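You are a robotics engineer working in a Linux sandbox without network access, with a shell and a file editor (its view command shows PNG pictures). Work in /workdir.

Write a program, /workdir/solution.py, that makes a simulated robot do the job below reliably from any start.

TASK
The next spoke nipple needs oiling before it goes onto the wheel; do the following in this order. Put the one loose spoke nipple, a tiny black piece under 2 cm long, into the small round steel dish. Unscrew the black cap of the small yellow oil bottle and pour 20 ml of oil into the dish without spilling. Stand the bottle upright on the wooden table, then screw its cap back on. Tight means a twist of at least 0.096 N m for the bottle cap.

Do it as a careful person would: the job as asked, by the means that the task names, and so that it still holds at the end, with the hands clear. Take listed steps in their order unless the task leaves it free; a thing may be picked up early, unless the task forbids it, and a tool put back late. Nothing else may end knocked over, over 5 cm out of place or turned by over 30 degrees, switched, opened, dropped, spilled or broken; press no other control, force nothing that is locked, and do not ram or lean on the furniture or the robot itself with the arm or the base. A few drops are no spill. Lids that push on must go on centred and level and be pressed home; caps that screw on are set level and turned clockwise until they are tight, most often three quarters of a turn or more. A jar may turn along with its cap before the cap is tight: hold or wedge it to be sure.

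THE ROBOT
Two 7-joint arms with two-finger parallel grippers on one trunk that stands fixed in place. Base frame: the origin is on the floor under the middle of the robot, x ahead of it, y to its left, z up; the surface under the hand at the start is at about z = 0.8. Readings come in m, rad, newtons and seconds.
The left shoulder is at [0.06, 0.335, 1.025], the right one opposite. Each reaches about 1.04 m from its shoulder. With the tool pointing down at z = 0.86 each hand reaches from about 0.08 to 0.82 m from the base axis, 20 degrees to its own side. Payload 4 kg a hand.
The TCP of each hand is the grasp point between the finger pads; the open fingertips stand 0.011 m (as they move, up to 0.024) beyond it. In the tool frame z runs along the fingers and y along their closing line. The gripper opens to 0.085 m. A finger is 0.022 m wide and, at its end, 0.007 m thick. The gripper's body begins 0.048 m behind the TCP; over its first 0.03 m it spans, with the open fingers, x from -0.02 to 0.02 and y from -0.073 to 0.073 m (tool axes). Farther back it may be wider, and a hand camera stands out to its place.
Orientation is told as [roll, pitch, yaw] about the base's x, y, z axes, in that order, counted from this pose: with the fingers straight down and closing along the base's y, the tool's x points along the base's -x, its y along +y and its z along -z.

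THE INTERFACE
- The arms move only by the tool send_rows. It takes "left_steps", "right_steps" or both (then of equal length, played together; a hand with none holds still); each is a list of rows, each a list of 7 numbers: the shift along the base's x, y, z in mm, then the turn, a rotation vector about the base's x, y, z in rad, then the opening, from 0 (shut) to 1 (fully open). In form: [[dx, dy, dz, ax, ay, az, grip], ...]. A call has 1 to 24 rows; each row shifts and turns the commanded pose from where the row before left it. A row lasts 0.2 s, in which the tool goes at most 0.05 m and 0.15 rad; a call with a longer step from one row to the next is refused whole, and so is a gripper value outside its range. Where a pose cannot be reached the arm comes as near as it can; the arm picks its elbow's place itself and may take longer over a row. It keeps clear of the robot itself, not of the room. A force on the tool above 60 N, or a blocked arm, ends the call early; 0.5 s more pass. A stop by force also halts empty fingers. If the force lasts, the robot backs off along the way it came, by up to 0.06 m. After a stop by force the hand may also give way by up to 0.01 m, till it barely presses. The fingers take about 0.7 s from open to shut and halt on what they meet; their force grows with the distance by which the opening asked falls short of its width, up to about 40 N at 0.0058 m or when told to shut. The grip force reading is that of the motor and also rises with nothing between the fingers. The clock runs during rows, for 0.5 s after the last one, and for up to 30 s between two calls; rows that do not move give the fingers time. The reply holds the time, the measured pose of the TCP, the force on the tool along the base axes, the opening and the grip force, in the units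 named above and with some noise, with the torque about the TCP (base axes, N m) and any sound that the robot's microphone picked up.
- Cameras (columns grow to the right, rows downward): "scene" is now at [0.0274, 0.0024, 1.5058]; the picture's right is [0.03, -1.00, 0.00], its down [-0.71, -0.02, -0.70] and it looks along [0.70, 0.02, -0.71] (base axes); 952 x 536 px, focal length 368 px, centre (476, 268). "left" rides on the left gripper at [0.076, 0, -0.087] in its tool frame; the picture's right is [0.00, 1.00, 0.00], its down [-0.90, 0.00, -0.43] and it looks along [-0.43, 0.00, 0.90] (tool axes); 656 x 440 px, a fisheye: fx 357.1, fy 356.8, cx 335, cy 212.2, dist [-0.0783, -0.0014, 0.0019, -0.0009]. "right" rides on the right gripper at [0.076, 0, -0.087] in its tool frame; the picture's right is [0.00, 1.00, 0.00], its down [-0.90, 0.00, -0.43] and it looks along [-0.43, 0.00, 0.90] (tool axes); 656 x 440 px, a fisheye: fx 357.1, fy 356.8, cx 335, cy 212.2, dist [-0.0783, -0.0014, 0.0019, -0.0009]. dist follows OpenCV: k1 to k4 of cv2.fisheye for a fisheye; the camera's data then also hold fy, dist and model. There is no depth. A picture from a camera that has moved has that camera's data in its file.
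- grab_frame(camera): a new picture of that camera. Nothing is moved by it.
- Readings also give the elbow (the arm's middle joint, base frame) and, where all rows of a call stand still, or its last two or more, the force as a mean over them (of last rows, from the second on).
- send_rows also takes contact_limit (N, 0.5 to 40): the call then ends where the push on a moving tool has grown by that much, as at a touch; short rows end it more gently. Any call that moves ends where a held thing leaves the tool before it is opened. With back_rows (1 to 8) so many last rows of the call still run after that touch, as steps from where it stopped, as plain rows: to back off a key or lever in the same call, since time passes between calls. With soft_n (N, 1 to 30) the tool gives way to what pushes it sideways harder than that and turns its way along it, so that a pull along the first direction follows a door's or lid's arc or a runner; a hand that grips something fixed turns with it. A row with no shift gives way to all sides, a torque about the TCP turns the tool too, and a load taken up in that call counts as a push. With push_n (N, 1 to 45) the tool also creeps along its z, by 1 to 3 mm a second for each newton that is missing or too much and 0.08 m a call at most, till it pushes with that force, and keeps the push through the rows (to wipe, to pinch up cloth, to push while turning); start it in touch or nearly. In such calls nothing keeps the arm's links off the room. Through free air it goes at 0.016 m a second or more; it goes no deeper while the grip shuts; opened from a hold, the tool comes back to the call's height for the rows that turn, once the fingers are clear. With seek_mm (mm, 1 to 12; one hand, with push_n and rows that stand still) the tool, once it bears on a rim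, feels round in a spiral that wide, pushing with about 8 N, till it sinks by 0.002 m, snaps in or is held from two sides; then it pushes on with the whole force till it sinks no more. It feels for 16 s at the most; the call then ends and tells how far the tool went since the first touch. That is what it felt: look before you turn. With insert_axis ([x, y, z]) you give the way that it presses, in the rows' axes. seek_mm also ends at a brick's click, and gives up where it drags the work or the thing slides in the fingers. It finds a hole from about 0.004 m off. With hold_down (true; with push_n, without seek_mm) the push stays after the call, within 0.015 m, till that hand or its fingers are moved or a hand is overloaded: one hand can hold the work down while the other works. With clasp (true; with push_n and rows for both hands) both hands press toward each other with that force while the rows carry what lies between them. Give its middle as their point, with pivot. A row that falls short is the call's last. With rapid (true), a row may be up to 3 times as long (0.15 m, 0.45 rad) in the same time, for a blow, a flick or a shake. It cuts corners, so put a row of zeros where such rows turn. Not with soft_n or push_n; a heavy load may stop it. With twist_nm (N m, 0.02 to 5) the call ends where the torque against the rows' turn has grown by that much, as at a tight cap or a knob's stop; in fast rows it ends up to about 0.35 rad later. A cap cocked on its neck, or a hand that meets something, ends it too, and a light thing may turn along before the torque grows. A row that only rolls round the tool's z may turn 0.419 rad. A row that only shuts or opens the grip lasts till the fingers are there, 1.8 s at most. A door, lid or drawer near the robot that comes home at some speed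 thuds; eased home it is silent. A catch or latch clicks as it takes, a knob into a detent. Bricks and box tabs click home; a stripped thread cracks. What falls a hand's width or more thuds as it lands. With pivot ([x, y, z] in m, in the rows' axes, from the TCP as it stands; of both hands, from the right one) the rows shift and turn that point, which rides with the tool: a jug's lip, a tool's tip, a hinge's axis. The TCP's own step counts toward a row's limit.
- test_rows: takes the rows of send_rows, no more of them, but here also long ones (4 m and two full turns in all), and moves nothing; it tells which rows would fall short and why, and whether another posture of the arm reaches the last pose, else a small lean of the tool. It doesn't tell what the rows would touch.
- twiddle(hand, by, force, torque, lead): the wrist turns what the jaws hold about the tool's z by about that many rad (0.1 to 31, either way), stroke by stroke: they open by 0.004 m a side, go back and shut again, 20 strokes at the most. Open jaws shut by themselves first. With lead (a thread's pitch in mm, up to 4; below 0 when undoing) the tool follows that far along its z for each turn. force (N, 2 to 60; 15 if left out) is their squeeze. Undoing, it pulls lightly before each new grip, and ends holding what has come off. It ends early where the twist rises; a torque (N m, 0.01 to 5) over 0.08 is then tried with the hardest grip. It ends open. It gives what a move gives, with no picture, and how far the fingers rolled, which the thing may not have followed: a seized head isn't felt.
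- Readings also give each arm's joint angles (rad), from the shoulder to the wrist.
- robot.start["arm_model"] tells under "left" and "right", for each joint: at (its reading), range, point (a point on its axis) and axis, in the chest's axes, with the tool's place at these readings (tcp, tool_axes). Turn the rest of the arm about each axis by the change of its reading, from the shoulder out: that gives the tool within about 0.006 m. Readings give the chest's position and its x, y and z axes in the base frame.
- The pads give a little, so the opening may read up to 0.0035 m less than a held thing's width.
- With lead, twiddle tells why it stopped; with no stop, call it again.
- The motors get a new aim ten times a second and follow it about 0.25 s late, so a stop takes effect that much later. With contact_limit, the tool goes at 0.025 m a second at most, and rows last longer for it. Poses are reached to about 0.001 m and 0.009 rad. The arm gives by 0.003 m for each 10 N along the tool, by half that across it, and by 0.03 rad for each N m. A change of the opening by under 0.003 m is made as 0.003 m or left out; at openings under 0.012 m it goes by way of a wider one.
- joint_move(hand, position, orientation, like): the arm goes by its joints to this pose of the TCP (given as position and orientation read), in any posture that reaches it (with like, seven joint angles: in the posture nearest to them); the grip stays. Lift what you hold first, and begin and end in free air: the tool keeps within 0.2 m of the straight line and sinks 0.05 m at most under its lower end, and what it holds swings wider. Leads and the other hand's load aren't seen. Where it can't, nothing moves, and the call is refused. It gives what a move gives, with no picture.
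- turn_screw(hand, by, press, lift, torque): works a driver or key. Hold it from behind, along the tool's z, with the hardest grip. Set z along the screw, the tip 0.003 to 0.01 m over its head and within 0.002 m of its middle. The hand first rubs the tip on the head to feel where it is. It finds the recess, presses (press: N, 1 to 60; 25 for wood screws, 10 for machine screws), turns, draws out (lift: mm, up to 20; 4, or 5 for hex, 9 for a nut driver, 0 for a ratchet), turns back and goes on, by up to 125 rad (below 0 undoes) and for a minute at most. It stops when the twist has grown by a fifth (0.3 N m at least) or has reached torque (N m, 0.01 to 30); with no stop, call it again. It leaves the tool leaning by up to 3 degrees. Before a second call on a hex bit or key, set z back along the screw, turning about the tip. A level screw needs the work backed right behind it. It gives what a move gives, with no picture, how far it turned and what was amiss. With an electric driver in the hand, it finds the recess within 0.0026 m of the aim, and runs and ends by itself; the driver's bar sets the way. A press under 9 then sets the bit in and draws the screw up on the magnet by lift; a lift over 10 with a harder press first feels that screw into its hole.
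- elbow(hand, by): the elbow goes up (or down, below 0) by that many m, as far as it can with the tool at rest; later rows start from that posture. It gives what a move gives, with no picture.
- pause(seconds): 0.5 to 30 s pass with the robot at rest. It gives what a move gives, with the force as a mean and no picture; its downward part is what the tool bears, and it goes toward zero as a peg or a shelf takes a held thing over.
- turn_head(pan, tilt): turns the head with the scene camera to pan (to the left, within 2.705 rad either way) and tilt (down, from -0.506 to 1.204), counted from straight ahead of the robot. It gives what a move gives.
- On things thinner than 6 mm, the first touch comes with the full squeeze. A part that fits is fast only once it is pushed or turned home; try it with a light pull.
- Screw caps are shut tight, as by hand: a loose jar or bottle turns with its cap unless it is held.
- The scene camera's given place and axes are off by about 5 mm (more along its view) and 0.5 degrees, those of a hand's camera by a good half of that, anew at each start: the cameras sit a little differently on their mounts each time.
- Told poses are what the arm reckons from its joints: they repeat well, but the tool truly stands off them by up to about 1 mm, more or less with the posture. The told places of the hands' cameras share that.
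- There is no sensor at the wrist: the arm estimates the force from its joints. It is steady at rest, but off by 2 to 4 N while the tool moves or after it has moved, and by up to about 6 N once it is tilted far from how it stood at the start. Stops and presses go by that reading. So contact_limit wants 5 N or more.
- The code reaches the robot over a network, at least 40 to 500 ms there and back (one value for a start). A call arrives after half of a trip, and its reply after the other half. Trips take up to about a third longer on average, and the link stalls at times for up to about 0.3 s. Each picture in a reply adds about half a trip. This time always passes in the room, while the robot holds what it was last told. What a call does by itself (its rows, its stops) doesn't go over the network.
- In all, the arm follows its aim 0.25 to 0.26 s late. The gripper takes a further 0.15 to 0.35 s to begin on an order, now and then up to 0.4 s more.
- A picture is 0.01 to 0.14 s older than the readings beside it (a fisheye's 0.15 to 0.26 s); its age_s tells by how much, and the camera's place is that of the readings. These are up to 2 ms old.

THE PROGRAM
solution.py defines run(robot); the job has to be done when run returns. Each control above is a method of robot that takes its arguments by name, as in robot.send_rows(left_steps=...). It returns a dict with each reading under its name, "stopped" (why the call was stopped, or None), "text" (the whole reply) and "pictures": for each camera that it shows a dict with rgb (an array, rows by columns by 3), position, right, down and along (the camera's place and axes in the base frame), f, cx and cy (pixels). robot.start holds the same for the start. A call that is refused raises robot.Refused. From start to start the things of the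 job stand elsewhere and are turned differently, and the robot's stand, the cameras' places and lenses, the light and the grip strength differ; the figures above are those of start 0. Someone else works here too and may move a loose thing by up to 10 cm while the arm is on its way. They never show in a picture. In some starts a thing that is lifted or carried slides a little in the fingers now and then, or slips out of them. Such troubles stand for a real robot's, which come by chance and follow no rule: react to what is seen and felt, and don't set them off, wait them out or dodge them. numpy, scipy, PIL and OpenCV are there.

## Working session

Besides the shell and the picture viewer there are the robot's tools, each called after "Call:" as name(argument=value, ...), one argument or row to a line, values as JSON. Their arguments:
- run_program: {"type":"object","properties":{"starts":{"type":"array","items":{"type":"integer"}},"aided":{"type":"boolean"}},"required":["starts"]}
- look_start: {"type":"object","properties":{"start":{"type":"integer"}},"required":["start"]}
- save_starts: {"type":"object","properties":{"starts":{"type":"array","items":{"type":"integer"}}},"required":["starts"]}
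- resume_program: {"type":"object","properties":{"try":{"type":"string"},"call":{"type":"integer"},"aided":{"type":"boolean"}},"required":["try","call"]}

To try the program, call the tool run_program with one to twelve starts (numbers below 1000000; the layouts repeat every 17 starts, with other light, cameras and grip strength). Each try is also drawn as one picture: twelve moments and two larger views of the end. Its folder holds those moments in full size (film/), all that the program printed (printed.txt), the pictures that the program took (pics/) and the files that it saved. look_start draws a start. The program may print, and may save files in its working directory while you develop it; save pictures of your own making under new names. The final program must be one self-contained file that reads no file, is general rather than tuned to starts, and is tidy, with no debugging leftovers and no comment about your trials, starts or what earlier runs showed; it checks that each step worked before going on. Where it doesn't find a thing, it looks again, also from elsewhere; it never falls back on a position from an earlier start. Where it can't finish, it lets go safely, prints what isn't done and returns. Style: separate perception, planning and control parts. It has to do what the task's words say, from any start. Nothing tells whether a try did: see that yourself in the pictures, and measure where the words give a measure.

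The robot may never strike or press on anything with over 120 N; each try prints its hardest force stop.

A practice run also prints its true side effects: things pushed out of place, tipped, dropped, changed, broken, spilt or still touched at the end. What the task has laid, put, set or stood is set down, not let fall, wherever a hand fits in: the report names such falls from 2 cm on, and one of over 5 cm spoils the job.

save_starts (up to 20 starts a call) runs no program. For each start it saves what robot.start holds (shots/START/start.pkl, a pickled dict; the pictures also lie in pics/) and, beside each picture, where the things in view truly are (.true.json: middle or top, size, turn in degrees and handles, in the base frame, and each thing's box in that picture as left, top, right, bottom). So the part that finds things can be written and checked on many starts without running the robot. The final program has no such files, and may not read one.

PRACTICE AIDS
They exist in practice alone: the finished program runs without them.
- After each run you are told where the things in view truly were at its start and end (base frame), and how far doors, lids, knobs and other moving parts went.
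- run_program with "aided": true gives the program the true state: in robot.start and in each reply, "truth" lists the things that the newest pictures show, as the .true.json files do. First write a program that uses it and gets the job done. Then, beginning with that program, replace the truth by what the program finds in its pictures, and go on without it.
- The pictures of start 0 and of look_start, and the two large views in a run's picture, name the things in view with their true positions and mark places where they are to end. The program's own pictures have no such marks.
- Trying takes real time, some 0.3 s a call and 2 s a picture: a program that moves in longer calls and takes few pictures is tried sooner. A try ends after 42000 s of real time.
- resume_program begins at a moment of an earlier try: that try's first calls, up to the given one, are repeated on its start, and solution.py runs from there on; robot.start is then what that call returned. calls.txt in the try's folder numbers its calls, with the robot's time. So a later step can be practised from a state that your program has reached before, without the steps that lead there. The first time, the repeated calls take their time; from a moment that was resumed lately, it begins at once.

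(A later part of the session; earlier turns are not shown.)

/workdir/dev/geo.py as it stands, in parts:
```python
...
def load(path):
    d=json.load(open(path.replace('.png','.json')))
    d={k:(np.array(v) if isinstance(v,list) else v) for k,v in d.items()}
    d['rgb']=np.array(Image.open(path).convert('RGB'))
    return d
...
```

```bash
cd /workdir; cat dev/mont.py; ls shots/0 shots/0/pics; cat shots/0/pics/*scene*.true.json | head -80; python3 dev/mont.py shots/{0,3,8,16}/pics/000_scene.png -s 1 -c 2
```

```text
import sys
from PIL import Image, ImageDraw
def mont(paths,out,cols=3,scale=1.0,crop=None):
    ims=[Image.open(p).convert('RGB') for p in paths]
    if crop: ims=[i.crop(crop) for i in ims]
    w=int(max(i.width for i in ims)*scale); h=int(max(i.height for i in ims)*scale)
    rows=(len(ims)+cols-1)//cols
    W=Image.new('RGB',(w*cols,h*rows))
    for k,(i,p) in enumerate(zip(ims,paths)):
        i=i.resize((int(i.width*scale),int(i.height*scale)),Image.BICUBIC)
        ImageDraw.Draw(i).text((3,3),p.split('/')[-1],fill=(255,0,255))
        W.paste(i,((k%cols)*w,(k//cols)*h))
    W.save(out)
if __name__=='__main__':
    import argparse
    a=argparse.ArgumentParser(); a.add_argument('paths',nargs='+'); a.add_argument('-o',default='/tmp/a.png'); a.add_argument('-c',type=int,default=3); a.add_argument('-s',type=float,default=1.0); a.add_argument('--crop')
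    x=a.parse_args(); mont(x.paths,x.o,x.c,x.s,tuple(map(int,x.crop.split(','))) if x.crop else None)
shots/0:
pics
start.pkl

shots/0/pics:
000_left.json
000_left.png
000_left.true.json
000_right.json
000_right.png
000_right.true.json
000_scene.json
000_scene.png
000_scene.true.json
{"time_s": 0.0, "things": [{"name": "nipple dish", "centre": [0.655, -0.176, 0.811], "size": [0.084, 0.082, 0.021], "yaw": 51.0, "tilt": 0, "foot_top_z": [0.8, 0.821], "box": [535, 274, 569, 301]}, {"name": "oil bottle", "centre": [0.553, 0.348, 0.846], "size": [0.038, 0.038, 0.093], "yaw": -78.0, "tilt": 0, "foot_top_z": [0.8, 0.893], "box": [318, 295, 341, 324]}, {"name": "lacing table", "top": [0.69, 0.02, 0.8], "size": [1.22, 0.7], "yaw": -90.0}, {"name": "bottle cap", "centre": [0.553, 0.348, 0.888], "size": [0.018, 0.018, 0.016], "yaw": -78.0, "tilt": 0, "foot_top_z": [0.88, 0.896], "box": [317, 288, 327, 299]}, {"name": "spoke", "centre": [0.598, 0.094, 0.802], "size": [0.004, 0.004, 0.296], "yaw": 176.0, "tilt": 90, "foot_top_z": [0.799, 0.804], "box": [381, 303, 502, 308]}, {"name": "spoke", "centre": [0.612, 0.084, 0.802], "size": [0.004, 0.004, 0.296], "yaw": 4.0, "tilt": 90, "foot_top_z": [0.799, 0.804], "box": [387, 299, 507, 304]}]}
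```

View /tmp/a.png

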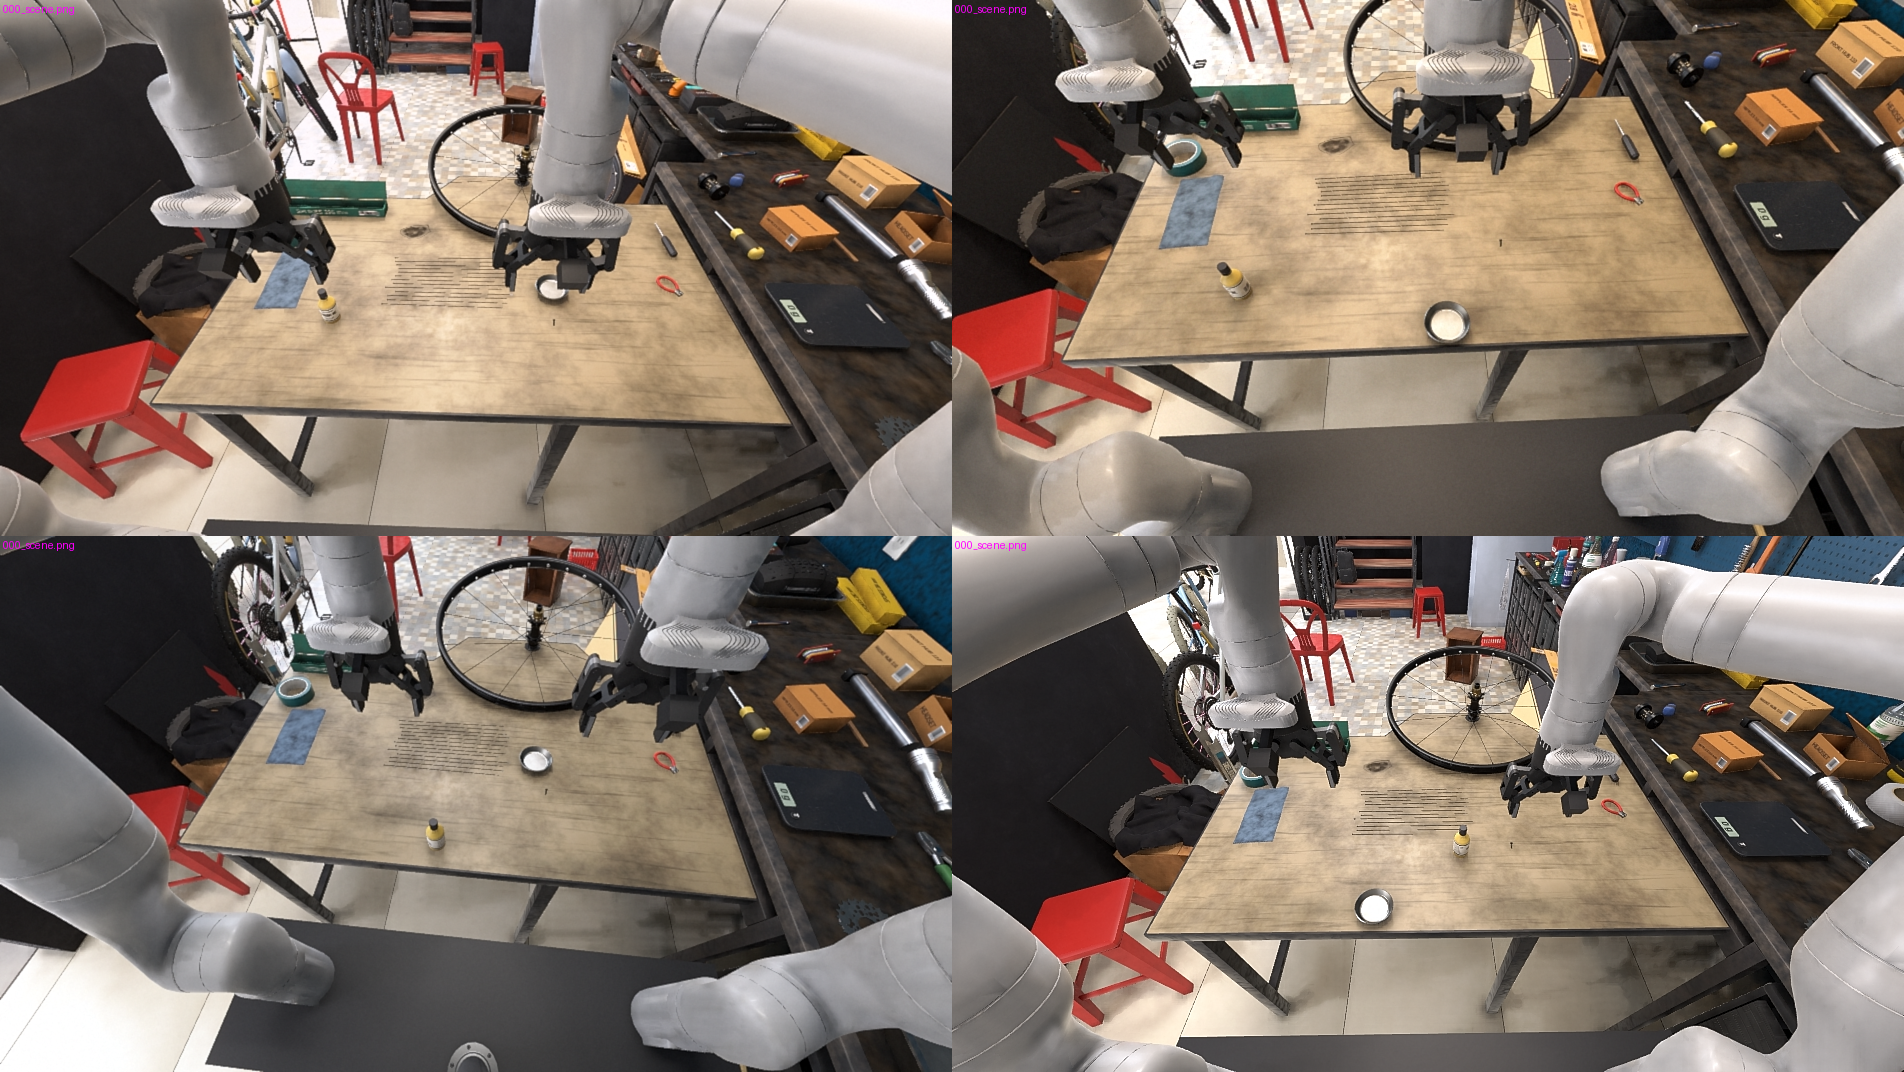

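```bash
cd /workdir; python3 dev/mont.py shots/{0,3,8,16}/pics/000_{left,right}.png -s 0.75 -c 4
```

```text
(no output)
```

View /tmp/a.png

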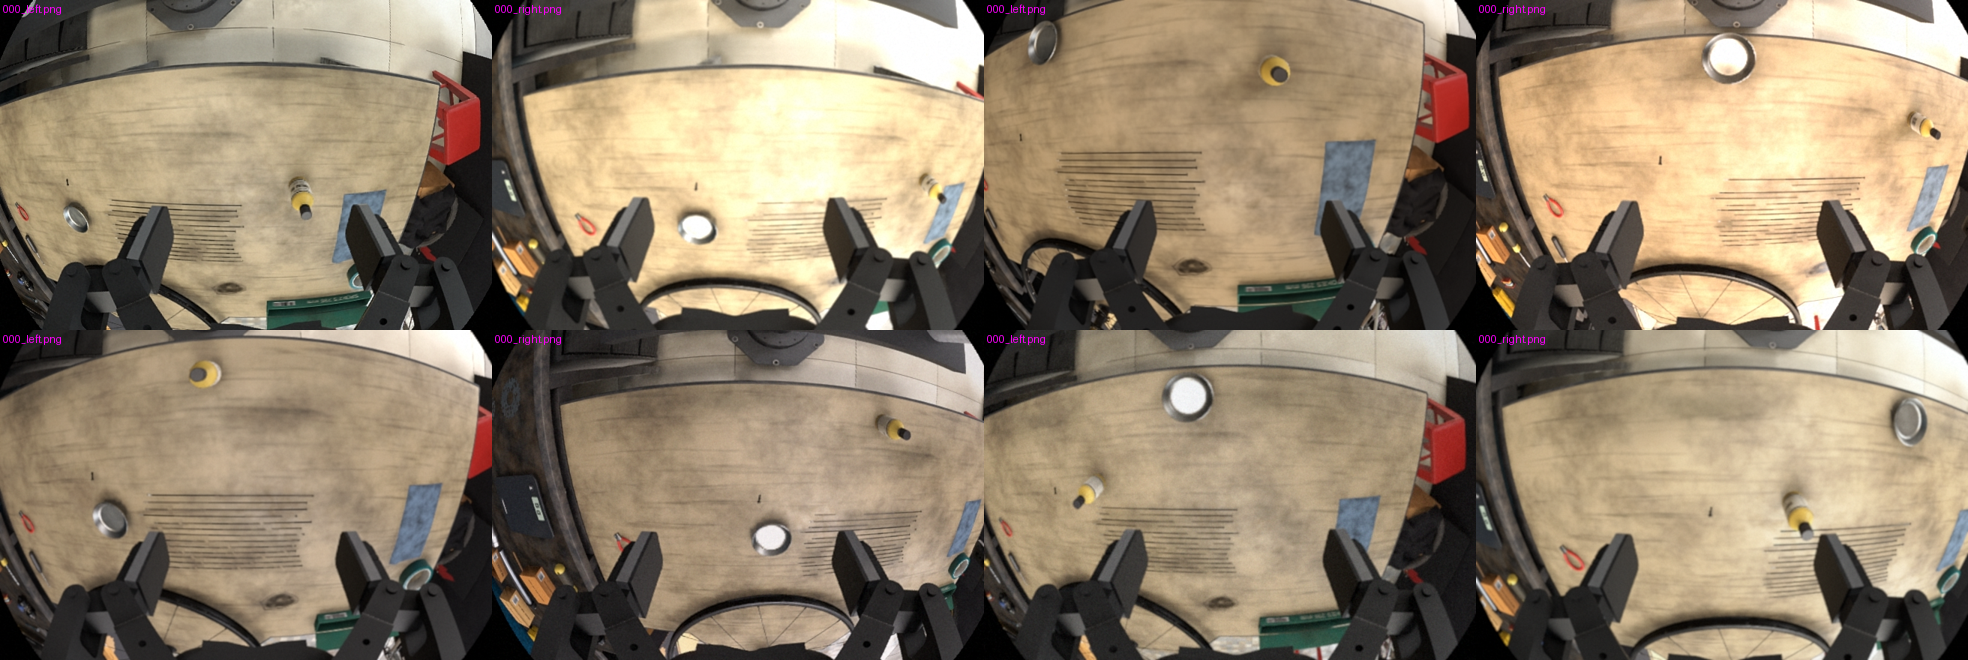

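```bash
cd /workdir; ls runs/005_start2/pics | grep png | tr '\n' ' '; cat dev/e4.py | head -80
```

```text
052_left.png 056_right.png 063_right.png 067_right.png 071_right.png 074_right.png 078_right.png 082_right.png 085_right.png 089_right.png 092_right.png 096_right.png 099_right.png 103_right.png 106_right.png 110_right.png 113_right.png 116_left.png 117_scene.png 119_right.png def run(robot):
    b=B(robot); b.grip={'left':0,'right':0}
    p,R=b.pose('right')
    b.move('right',p+[0,0,0.04],step=0.01)
    b.note(robot.grab_frame(camera='left'))
    D=np.array([0.424,-0.035,0.8])
    b.move('right',[0.45,-0.15,1.0],R0)
    Rv=side(np.radians(90),np.radians(62))
    cam=D+[0,-0.10,0.15]
    pv=cam-Rv@np.array([0.076,0,-0.087])
    print(pv)
    Rv=R0
    pv=np.array([0.47,-0.135,0.875])
    b.move('right',pv,Rv); b.show('right')
    b.note(robot.grab_frame(camera='right'))
    p,R=b.pose('left')
    mouth=R.T@(np.array([0.480,0.089,0.893])-p); axis=R.T@np.array([0,0,1.])
    print('mouth',mouth,axis)
    b.move('left',p+[0,0,0.04],R,step=0.01)
    def at(roll,lipz):
        Rn=R@Rz(-roll); a=Rn@axis
        dn=np.array([0,0,-1.]); dn=dn-a*(a@dn); dn/=np.linalg.norm(dn)
        lip=np.array([D[0]-0.005,D[1],lipz])
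        return lip-0.005*dn-Rn@mouth,Rn,np.degrees(np.arccos(a[2]))
    P,Rn,t=at(np.radians(20),0.93); b.move('left',P,Rn,step=0.015,turn=0.05)
    for deg in (35,45):
        P,Rn,t=at(np.radians(deg),0.865+0.055*np.cos(np.radians(deg))); b.move('left',P,Rn,step=0.01,turn=0.05)
    for deg in range(55,112,4):
        P,Rn,t=at(np.radians(deg),0.865+max(0,0.04*np.cos(np.radians(deg)))); rep=b.move('left',P,Rn,step=0.01,turn=0.03)
        b.note(robot.grab_frame(camera='right'))
        rep2=b.note(robot.pause(seconds=3))
        print(deg,round(t,1),rep2['t'],rep2['left_mean force'],rep2['left_torque'],tail(rep),tail(rep2))
        print('   ',b.truth['oil bottle'],b.truth['nipple dish'])
    b.note(robot.grab_frame(camera='left'))
    b.note(robot.grab_frame(camera='scene'))
    P,Rn,t=at(np.radians(45),0.90); b.move('left',P,Rn,step=0.01,turn=0.1)
    b.note(robot.grab_frame(camera='right'))
    print(b.truth)
```

```bash
cd /workdir; python3 dev/mont.py runs/005_start2/pics/{056,092,096,099,103,106,110,119}_right.png -s 2 -c 4 --crop 420,30,656,260
```

```text
(no output)
```

View /tmp/a.png

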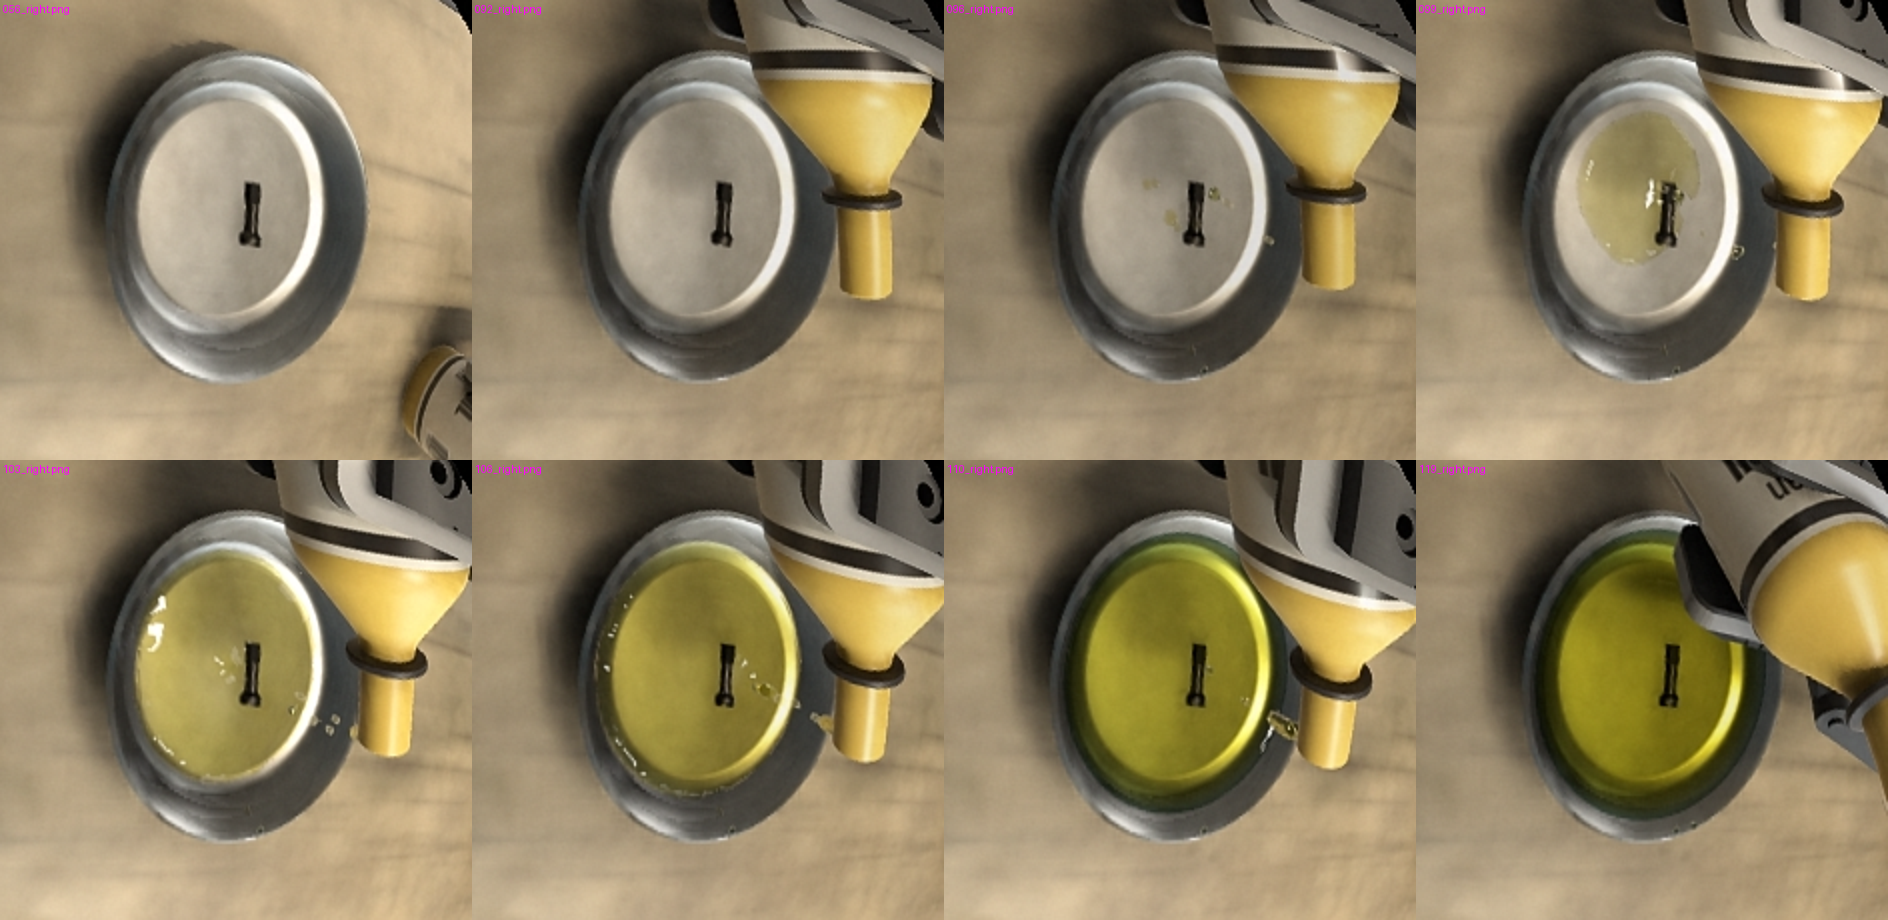

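```bash
cd /workdir; python3 dev/mont.py runs/005_start2/pics/{052_left,116_left,110_right,117_scene}.png -s 1 -c 2 -o /tmp/b.png
```

```text
(no output)
```

View /tmp/b.png

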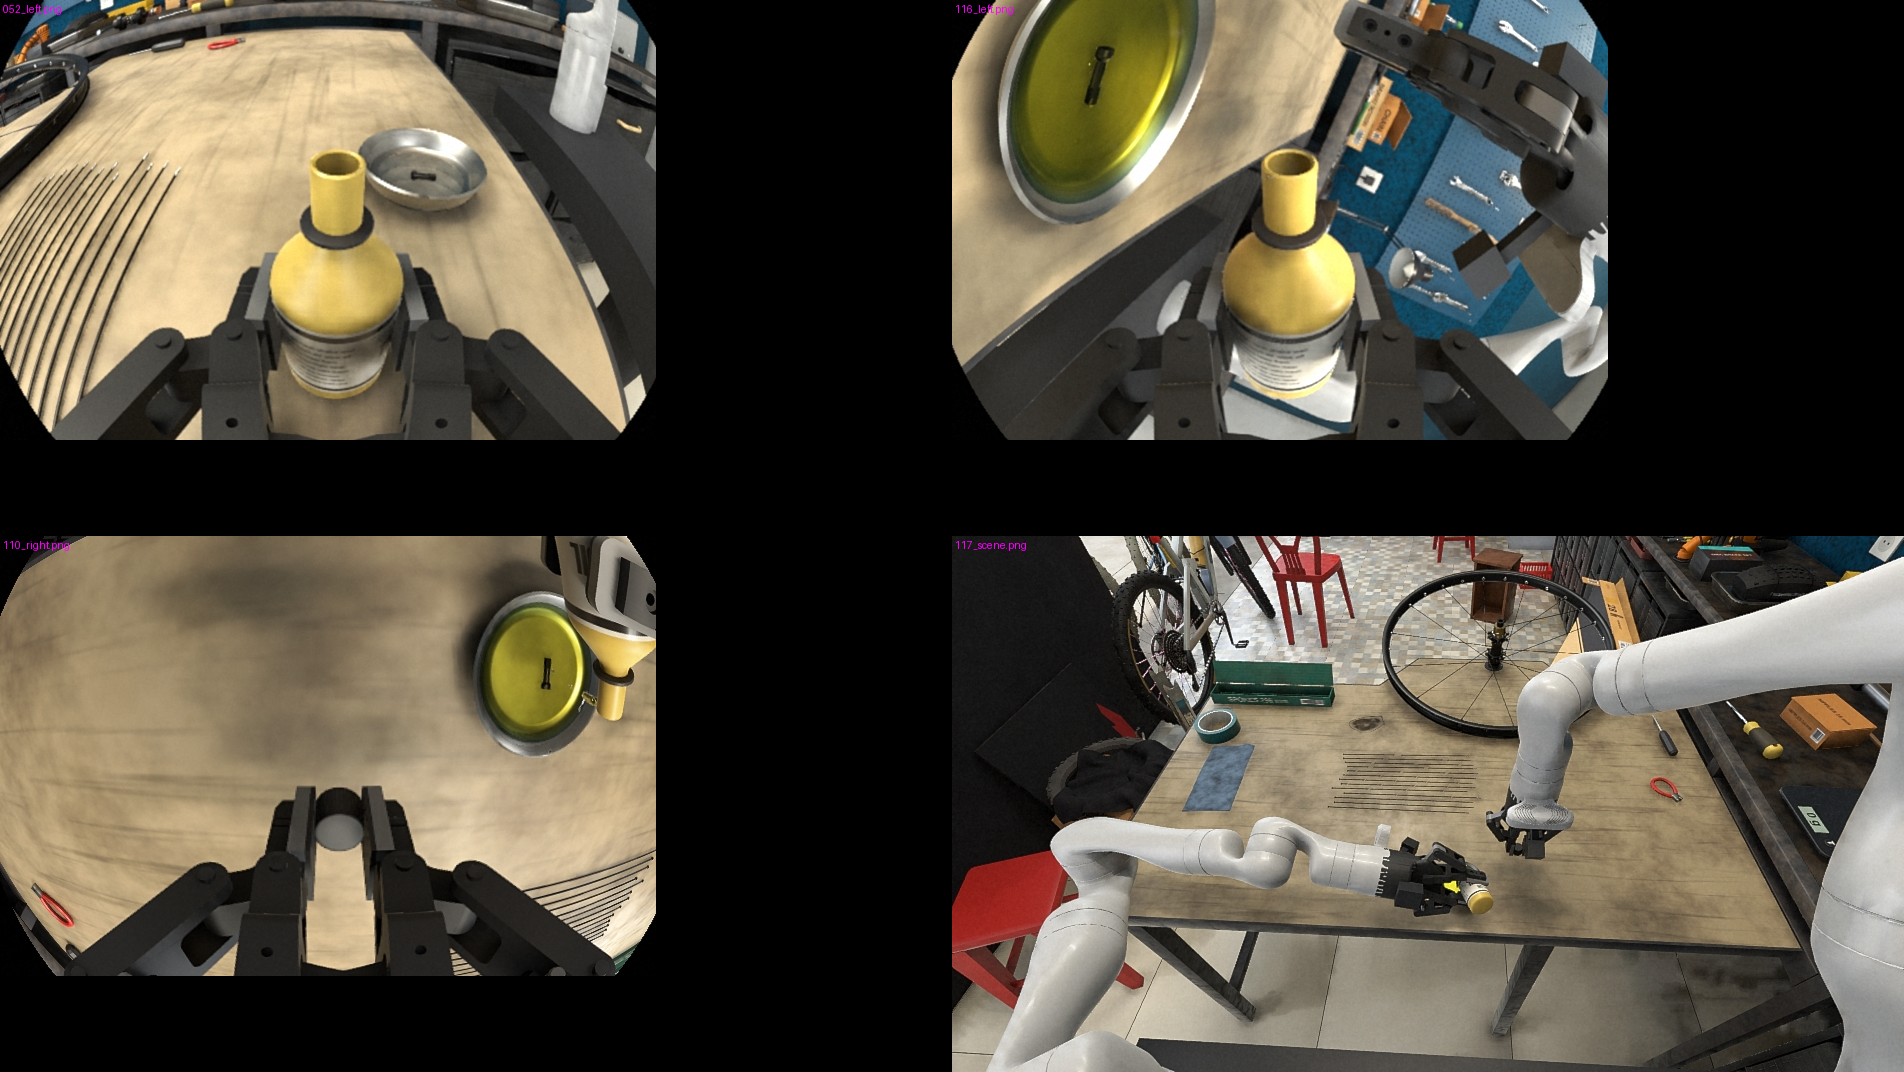

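Call:
save_starts(
  starts=[17,18,19,20,21,22,23,24,25,26,27,28,29,30,31,32,33,34,35,36],
)

```text
shots/17: start.pkl, pics/000_scene.true.json, pics/000_right.true.json, pics/000_left.true.json
shots/18: start.pkl, pics/000_scene.true.json, pics/000_right.true.json, pics/000_left.true.json
shots/19: start.pkl, pics/000_scene.true.json, pics/000_right.true.json, pics/000_left.true.json
shots/20: start.pkl, pics/000_scene.true.json, pics/000_right.true.json, pics/000_left.true.json
shots/21: start.pkl, pics/000_scene.true.json, pics/000_right.true.json, pics/000_left.true.json
shots/22: start.pkl, pics/000_scene.true.json, pics/000_right.true.json, pics/000_left.true.json
shots/23: start.pkl, pics/000_scene.true.json, pics/000_right.true.json, pics/000_left.true.json
shots/24: start.pkl, pics/000_scene.true.json, pics/000_right.true.json, pics/000_left.true.json
shots/25: start.pkl, pics/000_scene.true.json, pics/000_right.true.json, pics/000_left.true.json
shots/26: start.pkl, pics/000_scene.true.json, pics/000_right.true.json, pics/000_left.true.json
shots/27: start.pkl, pics/000_scene.true.json, pics/000_right.true.json, pics/000_left.true.json
shots/28: start.pkl, pics/000_scene.true.json, pics/000_right.true.json, pics/000_left.true.json
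shots/29: start.pkl, pics/000_scene.true.json, pics/000_right.true.json, pics/000_left.true.json
shots/30: start.pkl, pics/000_scene.true.json, pics/000_right.true.json, pics/000_left.true.json
shots/31: start.pkl, pics/000_scene.true.json, pics/000_right.true.json, pics/000_left.true.json
shots/32: start.pkl, pics/000_scene.true.json, pics/000_right.true.json, pics/000_left.true.json
shots/33: start.pkl, pics/000_scene.true.json, pics/000_right.true.json, pics/000_left.true.json
shots/34: start.pkl, pics/000_scene.true.json, pics/000_right.true.json, pics/000_left.true.json
shots/35: start.pkl, pics/000_scene.true.json, pics/000_right.true.json, pics/000_left.true.json
shots/36: start.pkl, pics/000_scene.true.json, pics/000_right.true.json, pics/000_left.true.json
```

```bash
cd /workdir; python3 - <<'E'
import pickle,json
d=pickle.load(open('shots/2/start.pkl','rb'))
print(d.keys())
print(json.dumps(d['arm_model'],default=lambda x:x.tolist())[:3500])
for c in ('left','right','scene'): print([t['name'] for t in json.load(open(f'shots/2/pics/000_{c}.true.json'))['things']])
E
ls runs/002_start2/pics runs/003_start2/pics runs/004_start2/pics runs/006_start2/pics | grep -v json | tr '\n' ' '
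```

```text
dict_keys(['stopped', 'text', 't', 'left_position', 'left_orientation', 'left_wrist_force', 'left_torque', 'left_grip_width', 'left_grasp_force', 'left_joint angles', 'left_elbow', 'right_position', 'right_orientation', 'right_wrist_force', 'right_torque', 'right_grip_width', 'right_grasp_force', 'right_joint angles', 'right_elbow', 'chest position', 'chest axes', 'head pan, tilt', 'pictures', 'arm_model'])
{"left": {"at": [-0.78121, 0.43005, -1.2994, 1.43134, 0.41609, 1.58616, 2.65674], "range": [[-3.05433, 3.05433], [-2.19911, 2.19911], [-3.05433, 3.05433], [0.03491, 2.53073], [-3.05433, 3.05433], [-2.04204, 2.04204], [-3.05433, 3.05433]], "point": [[0.06, 0.33, -0.1284], [0.0562, 0.3338, 0.0], [0.114, 0.4001, 0.1912], [0.1735, 0.4567, 0.385], [0.3551, 0.3543, 0.3908], [0.4487, 0.3047, 0.3925], [0.4489, 0.3049, 0.225]], "axis": [[0.0, 0.0, -1.0], [-0.7041, 0.7101, 0.0], [0.2961, 0.2936, 0.9089], [0.433, 0.807, -0.4017], [0.8843, -0.4667, 0.0157], [0.4667, 0.8844, 0.0027], [0.0015, 0.0023, -1.0]], "slides": [false, false, false, false, false, false, false], "tcp": [0.4491, 0.3053, 0.083], "tool_axes": [[-1.0, 0.0007, -0.0015], [0.0007, 1.0, 0.0023], [0.0015, 0.0023, -1.0]]}, "right": {"at": [0.08308, 0.35011, -0.59586, 1.37724, 0.19495, 1.47219, 2.47191], "range": [[-3.05433, 3.05433], [-2.19911, 2.19911], [-3.05433, 3.05433], [0.03491, 2.53073], [-3.05433, 3.05433], [-2.04204, 2.04204], [-3.05433, 3.05433]], "point": [[0.06, -0.33, -0.1284], [0.0604, -0.3354, 0.0], [0.1329, -0.3357, 0.1976], [0.201, -0.3248, 0.3965], [0.3599, -0.191, 0.3773], [0.4424, -0.1255, 0.3669], [0.4424, -0.1253, 0.1994]], "axis": [[0.0, 0.0, 1.0], [-0.083, 0.9965, 0.0], [-0.3418, -0.0285, -0.9393], [-0.594, 0.7811, 0.1925], [-0.7804, -0.6176, 0.0979], [-0.6206, 0.7841, -0.0003], [-0.0006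, -0.0001, 1.0]], "slides": [false, false, false, false, false, false, false], "tcp": [0.4425, -0.1253, 0.0574], "tool_axes": [[-1.0, 0.0001, -0.0006], [0.0001, 1.0, 0.0001], [0.0006, 0.0001, -1.0]]}}
['spoke nipple', 'nipple dish', 'oil bottle', 'lacing table', 'bottle cap', 'spoke', 'spoke', 'spoke', 'spoke', 'spoke', 'spoke', 'spoke', 'shop rag', 'spoke', 'spoke', 'spoke']
['spoke nipple', 'nipple dish', 'oil bottle', 'lacing table', 'bottle cap', 'spoke', 'spoke', 'spoke', 'spoke', 'spoke', 'spoke', 'spoke', 'shop rag', 'spoke', 'spoke', 'spoke']
['spoke nipple', 'nipple dish', 'oil bottle', 'lacing table', 'bottle cap', 'spoke', 'spoke', 'spoke', 'spoke', 'spoke', 'spoke', 'spoke', 'shop rag', 'spoke', 'spoke', 'spoke']
runs/002_start2/pics: 000_left.png 000_right.png 000_scene.png 002_right.png 004_right.png 025_right.png  runs/003_start2/pics: 000_left.png 000_right.png 000_scene.png 006_right.png 009_right.png 018_right.png 023_left.png 025_left.png 028_left.png 030_left.png 031_scene.png 035_right.png 036_scene.png  runs/004_start2/pics: 036_left.png 039_right.png 042_left.png 044_left.png 045_right.png 046_scene.png 049_left.png 050_right.png  runs/006_start2/pics: 053_left.png 054_right.png 056_left.png 057_right.png 060_left.png 063_left.png 065_left.png 077_right.png 083_right.png 
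```

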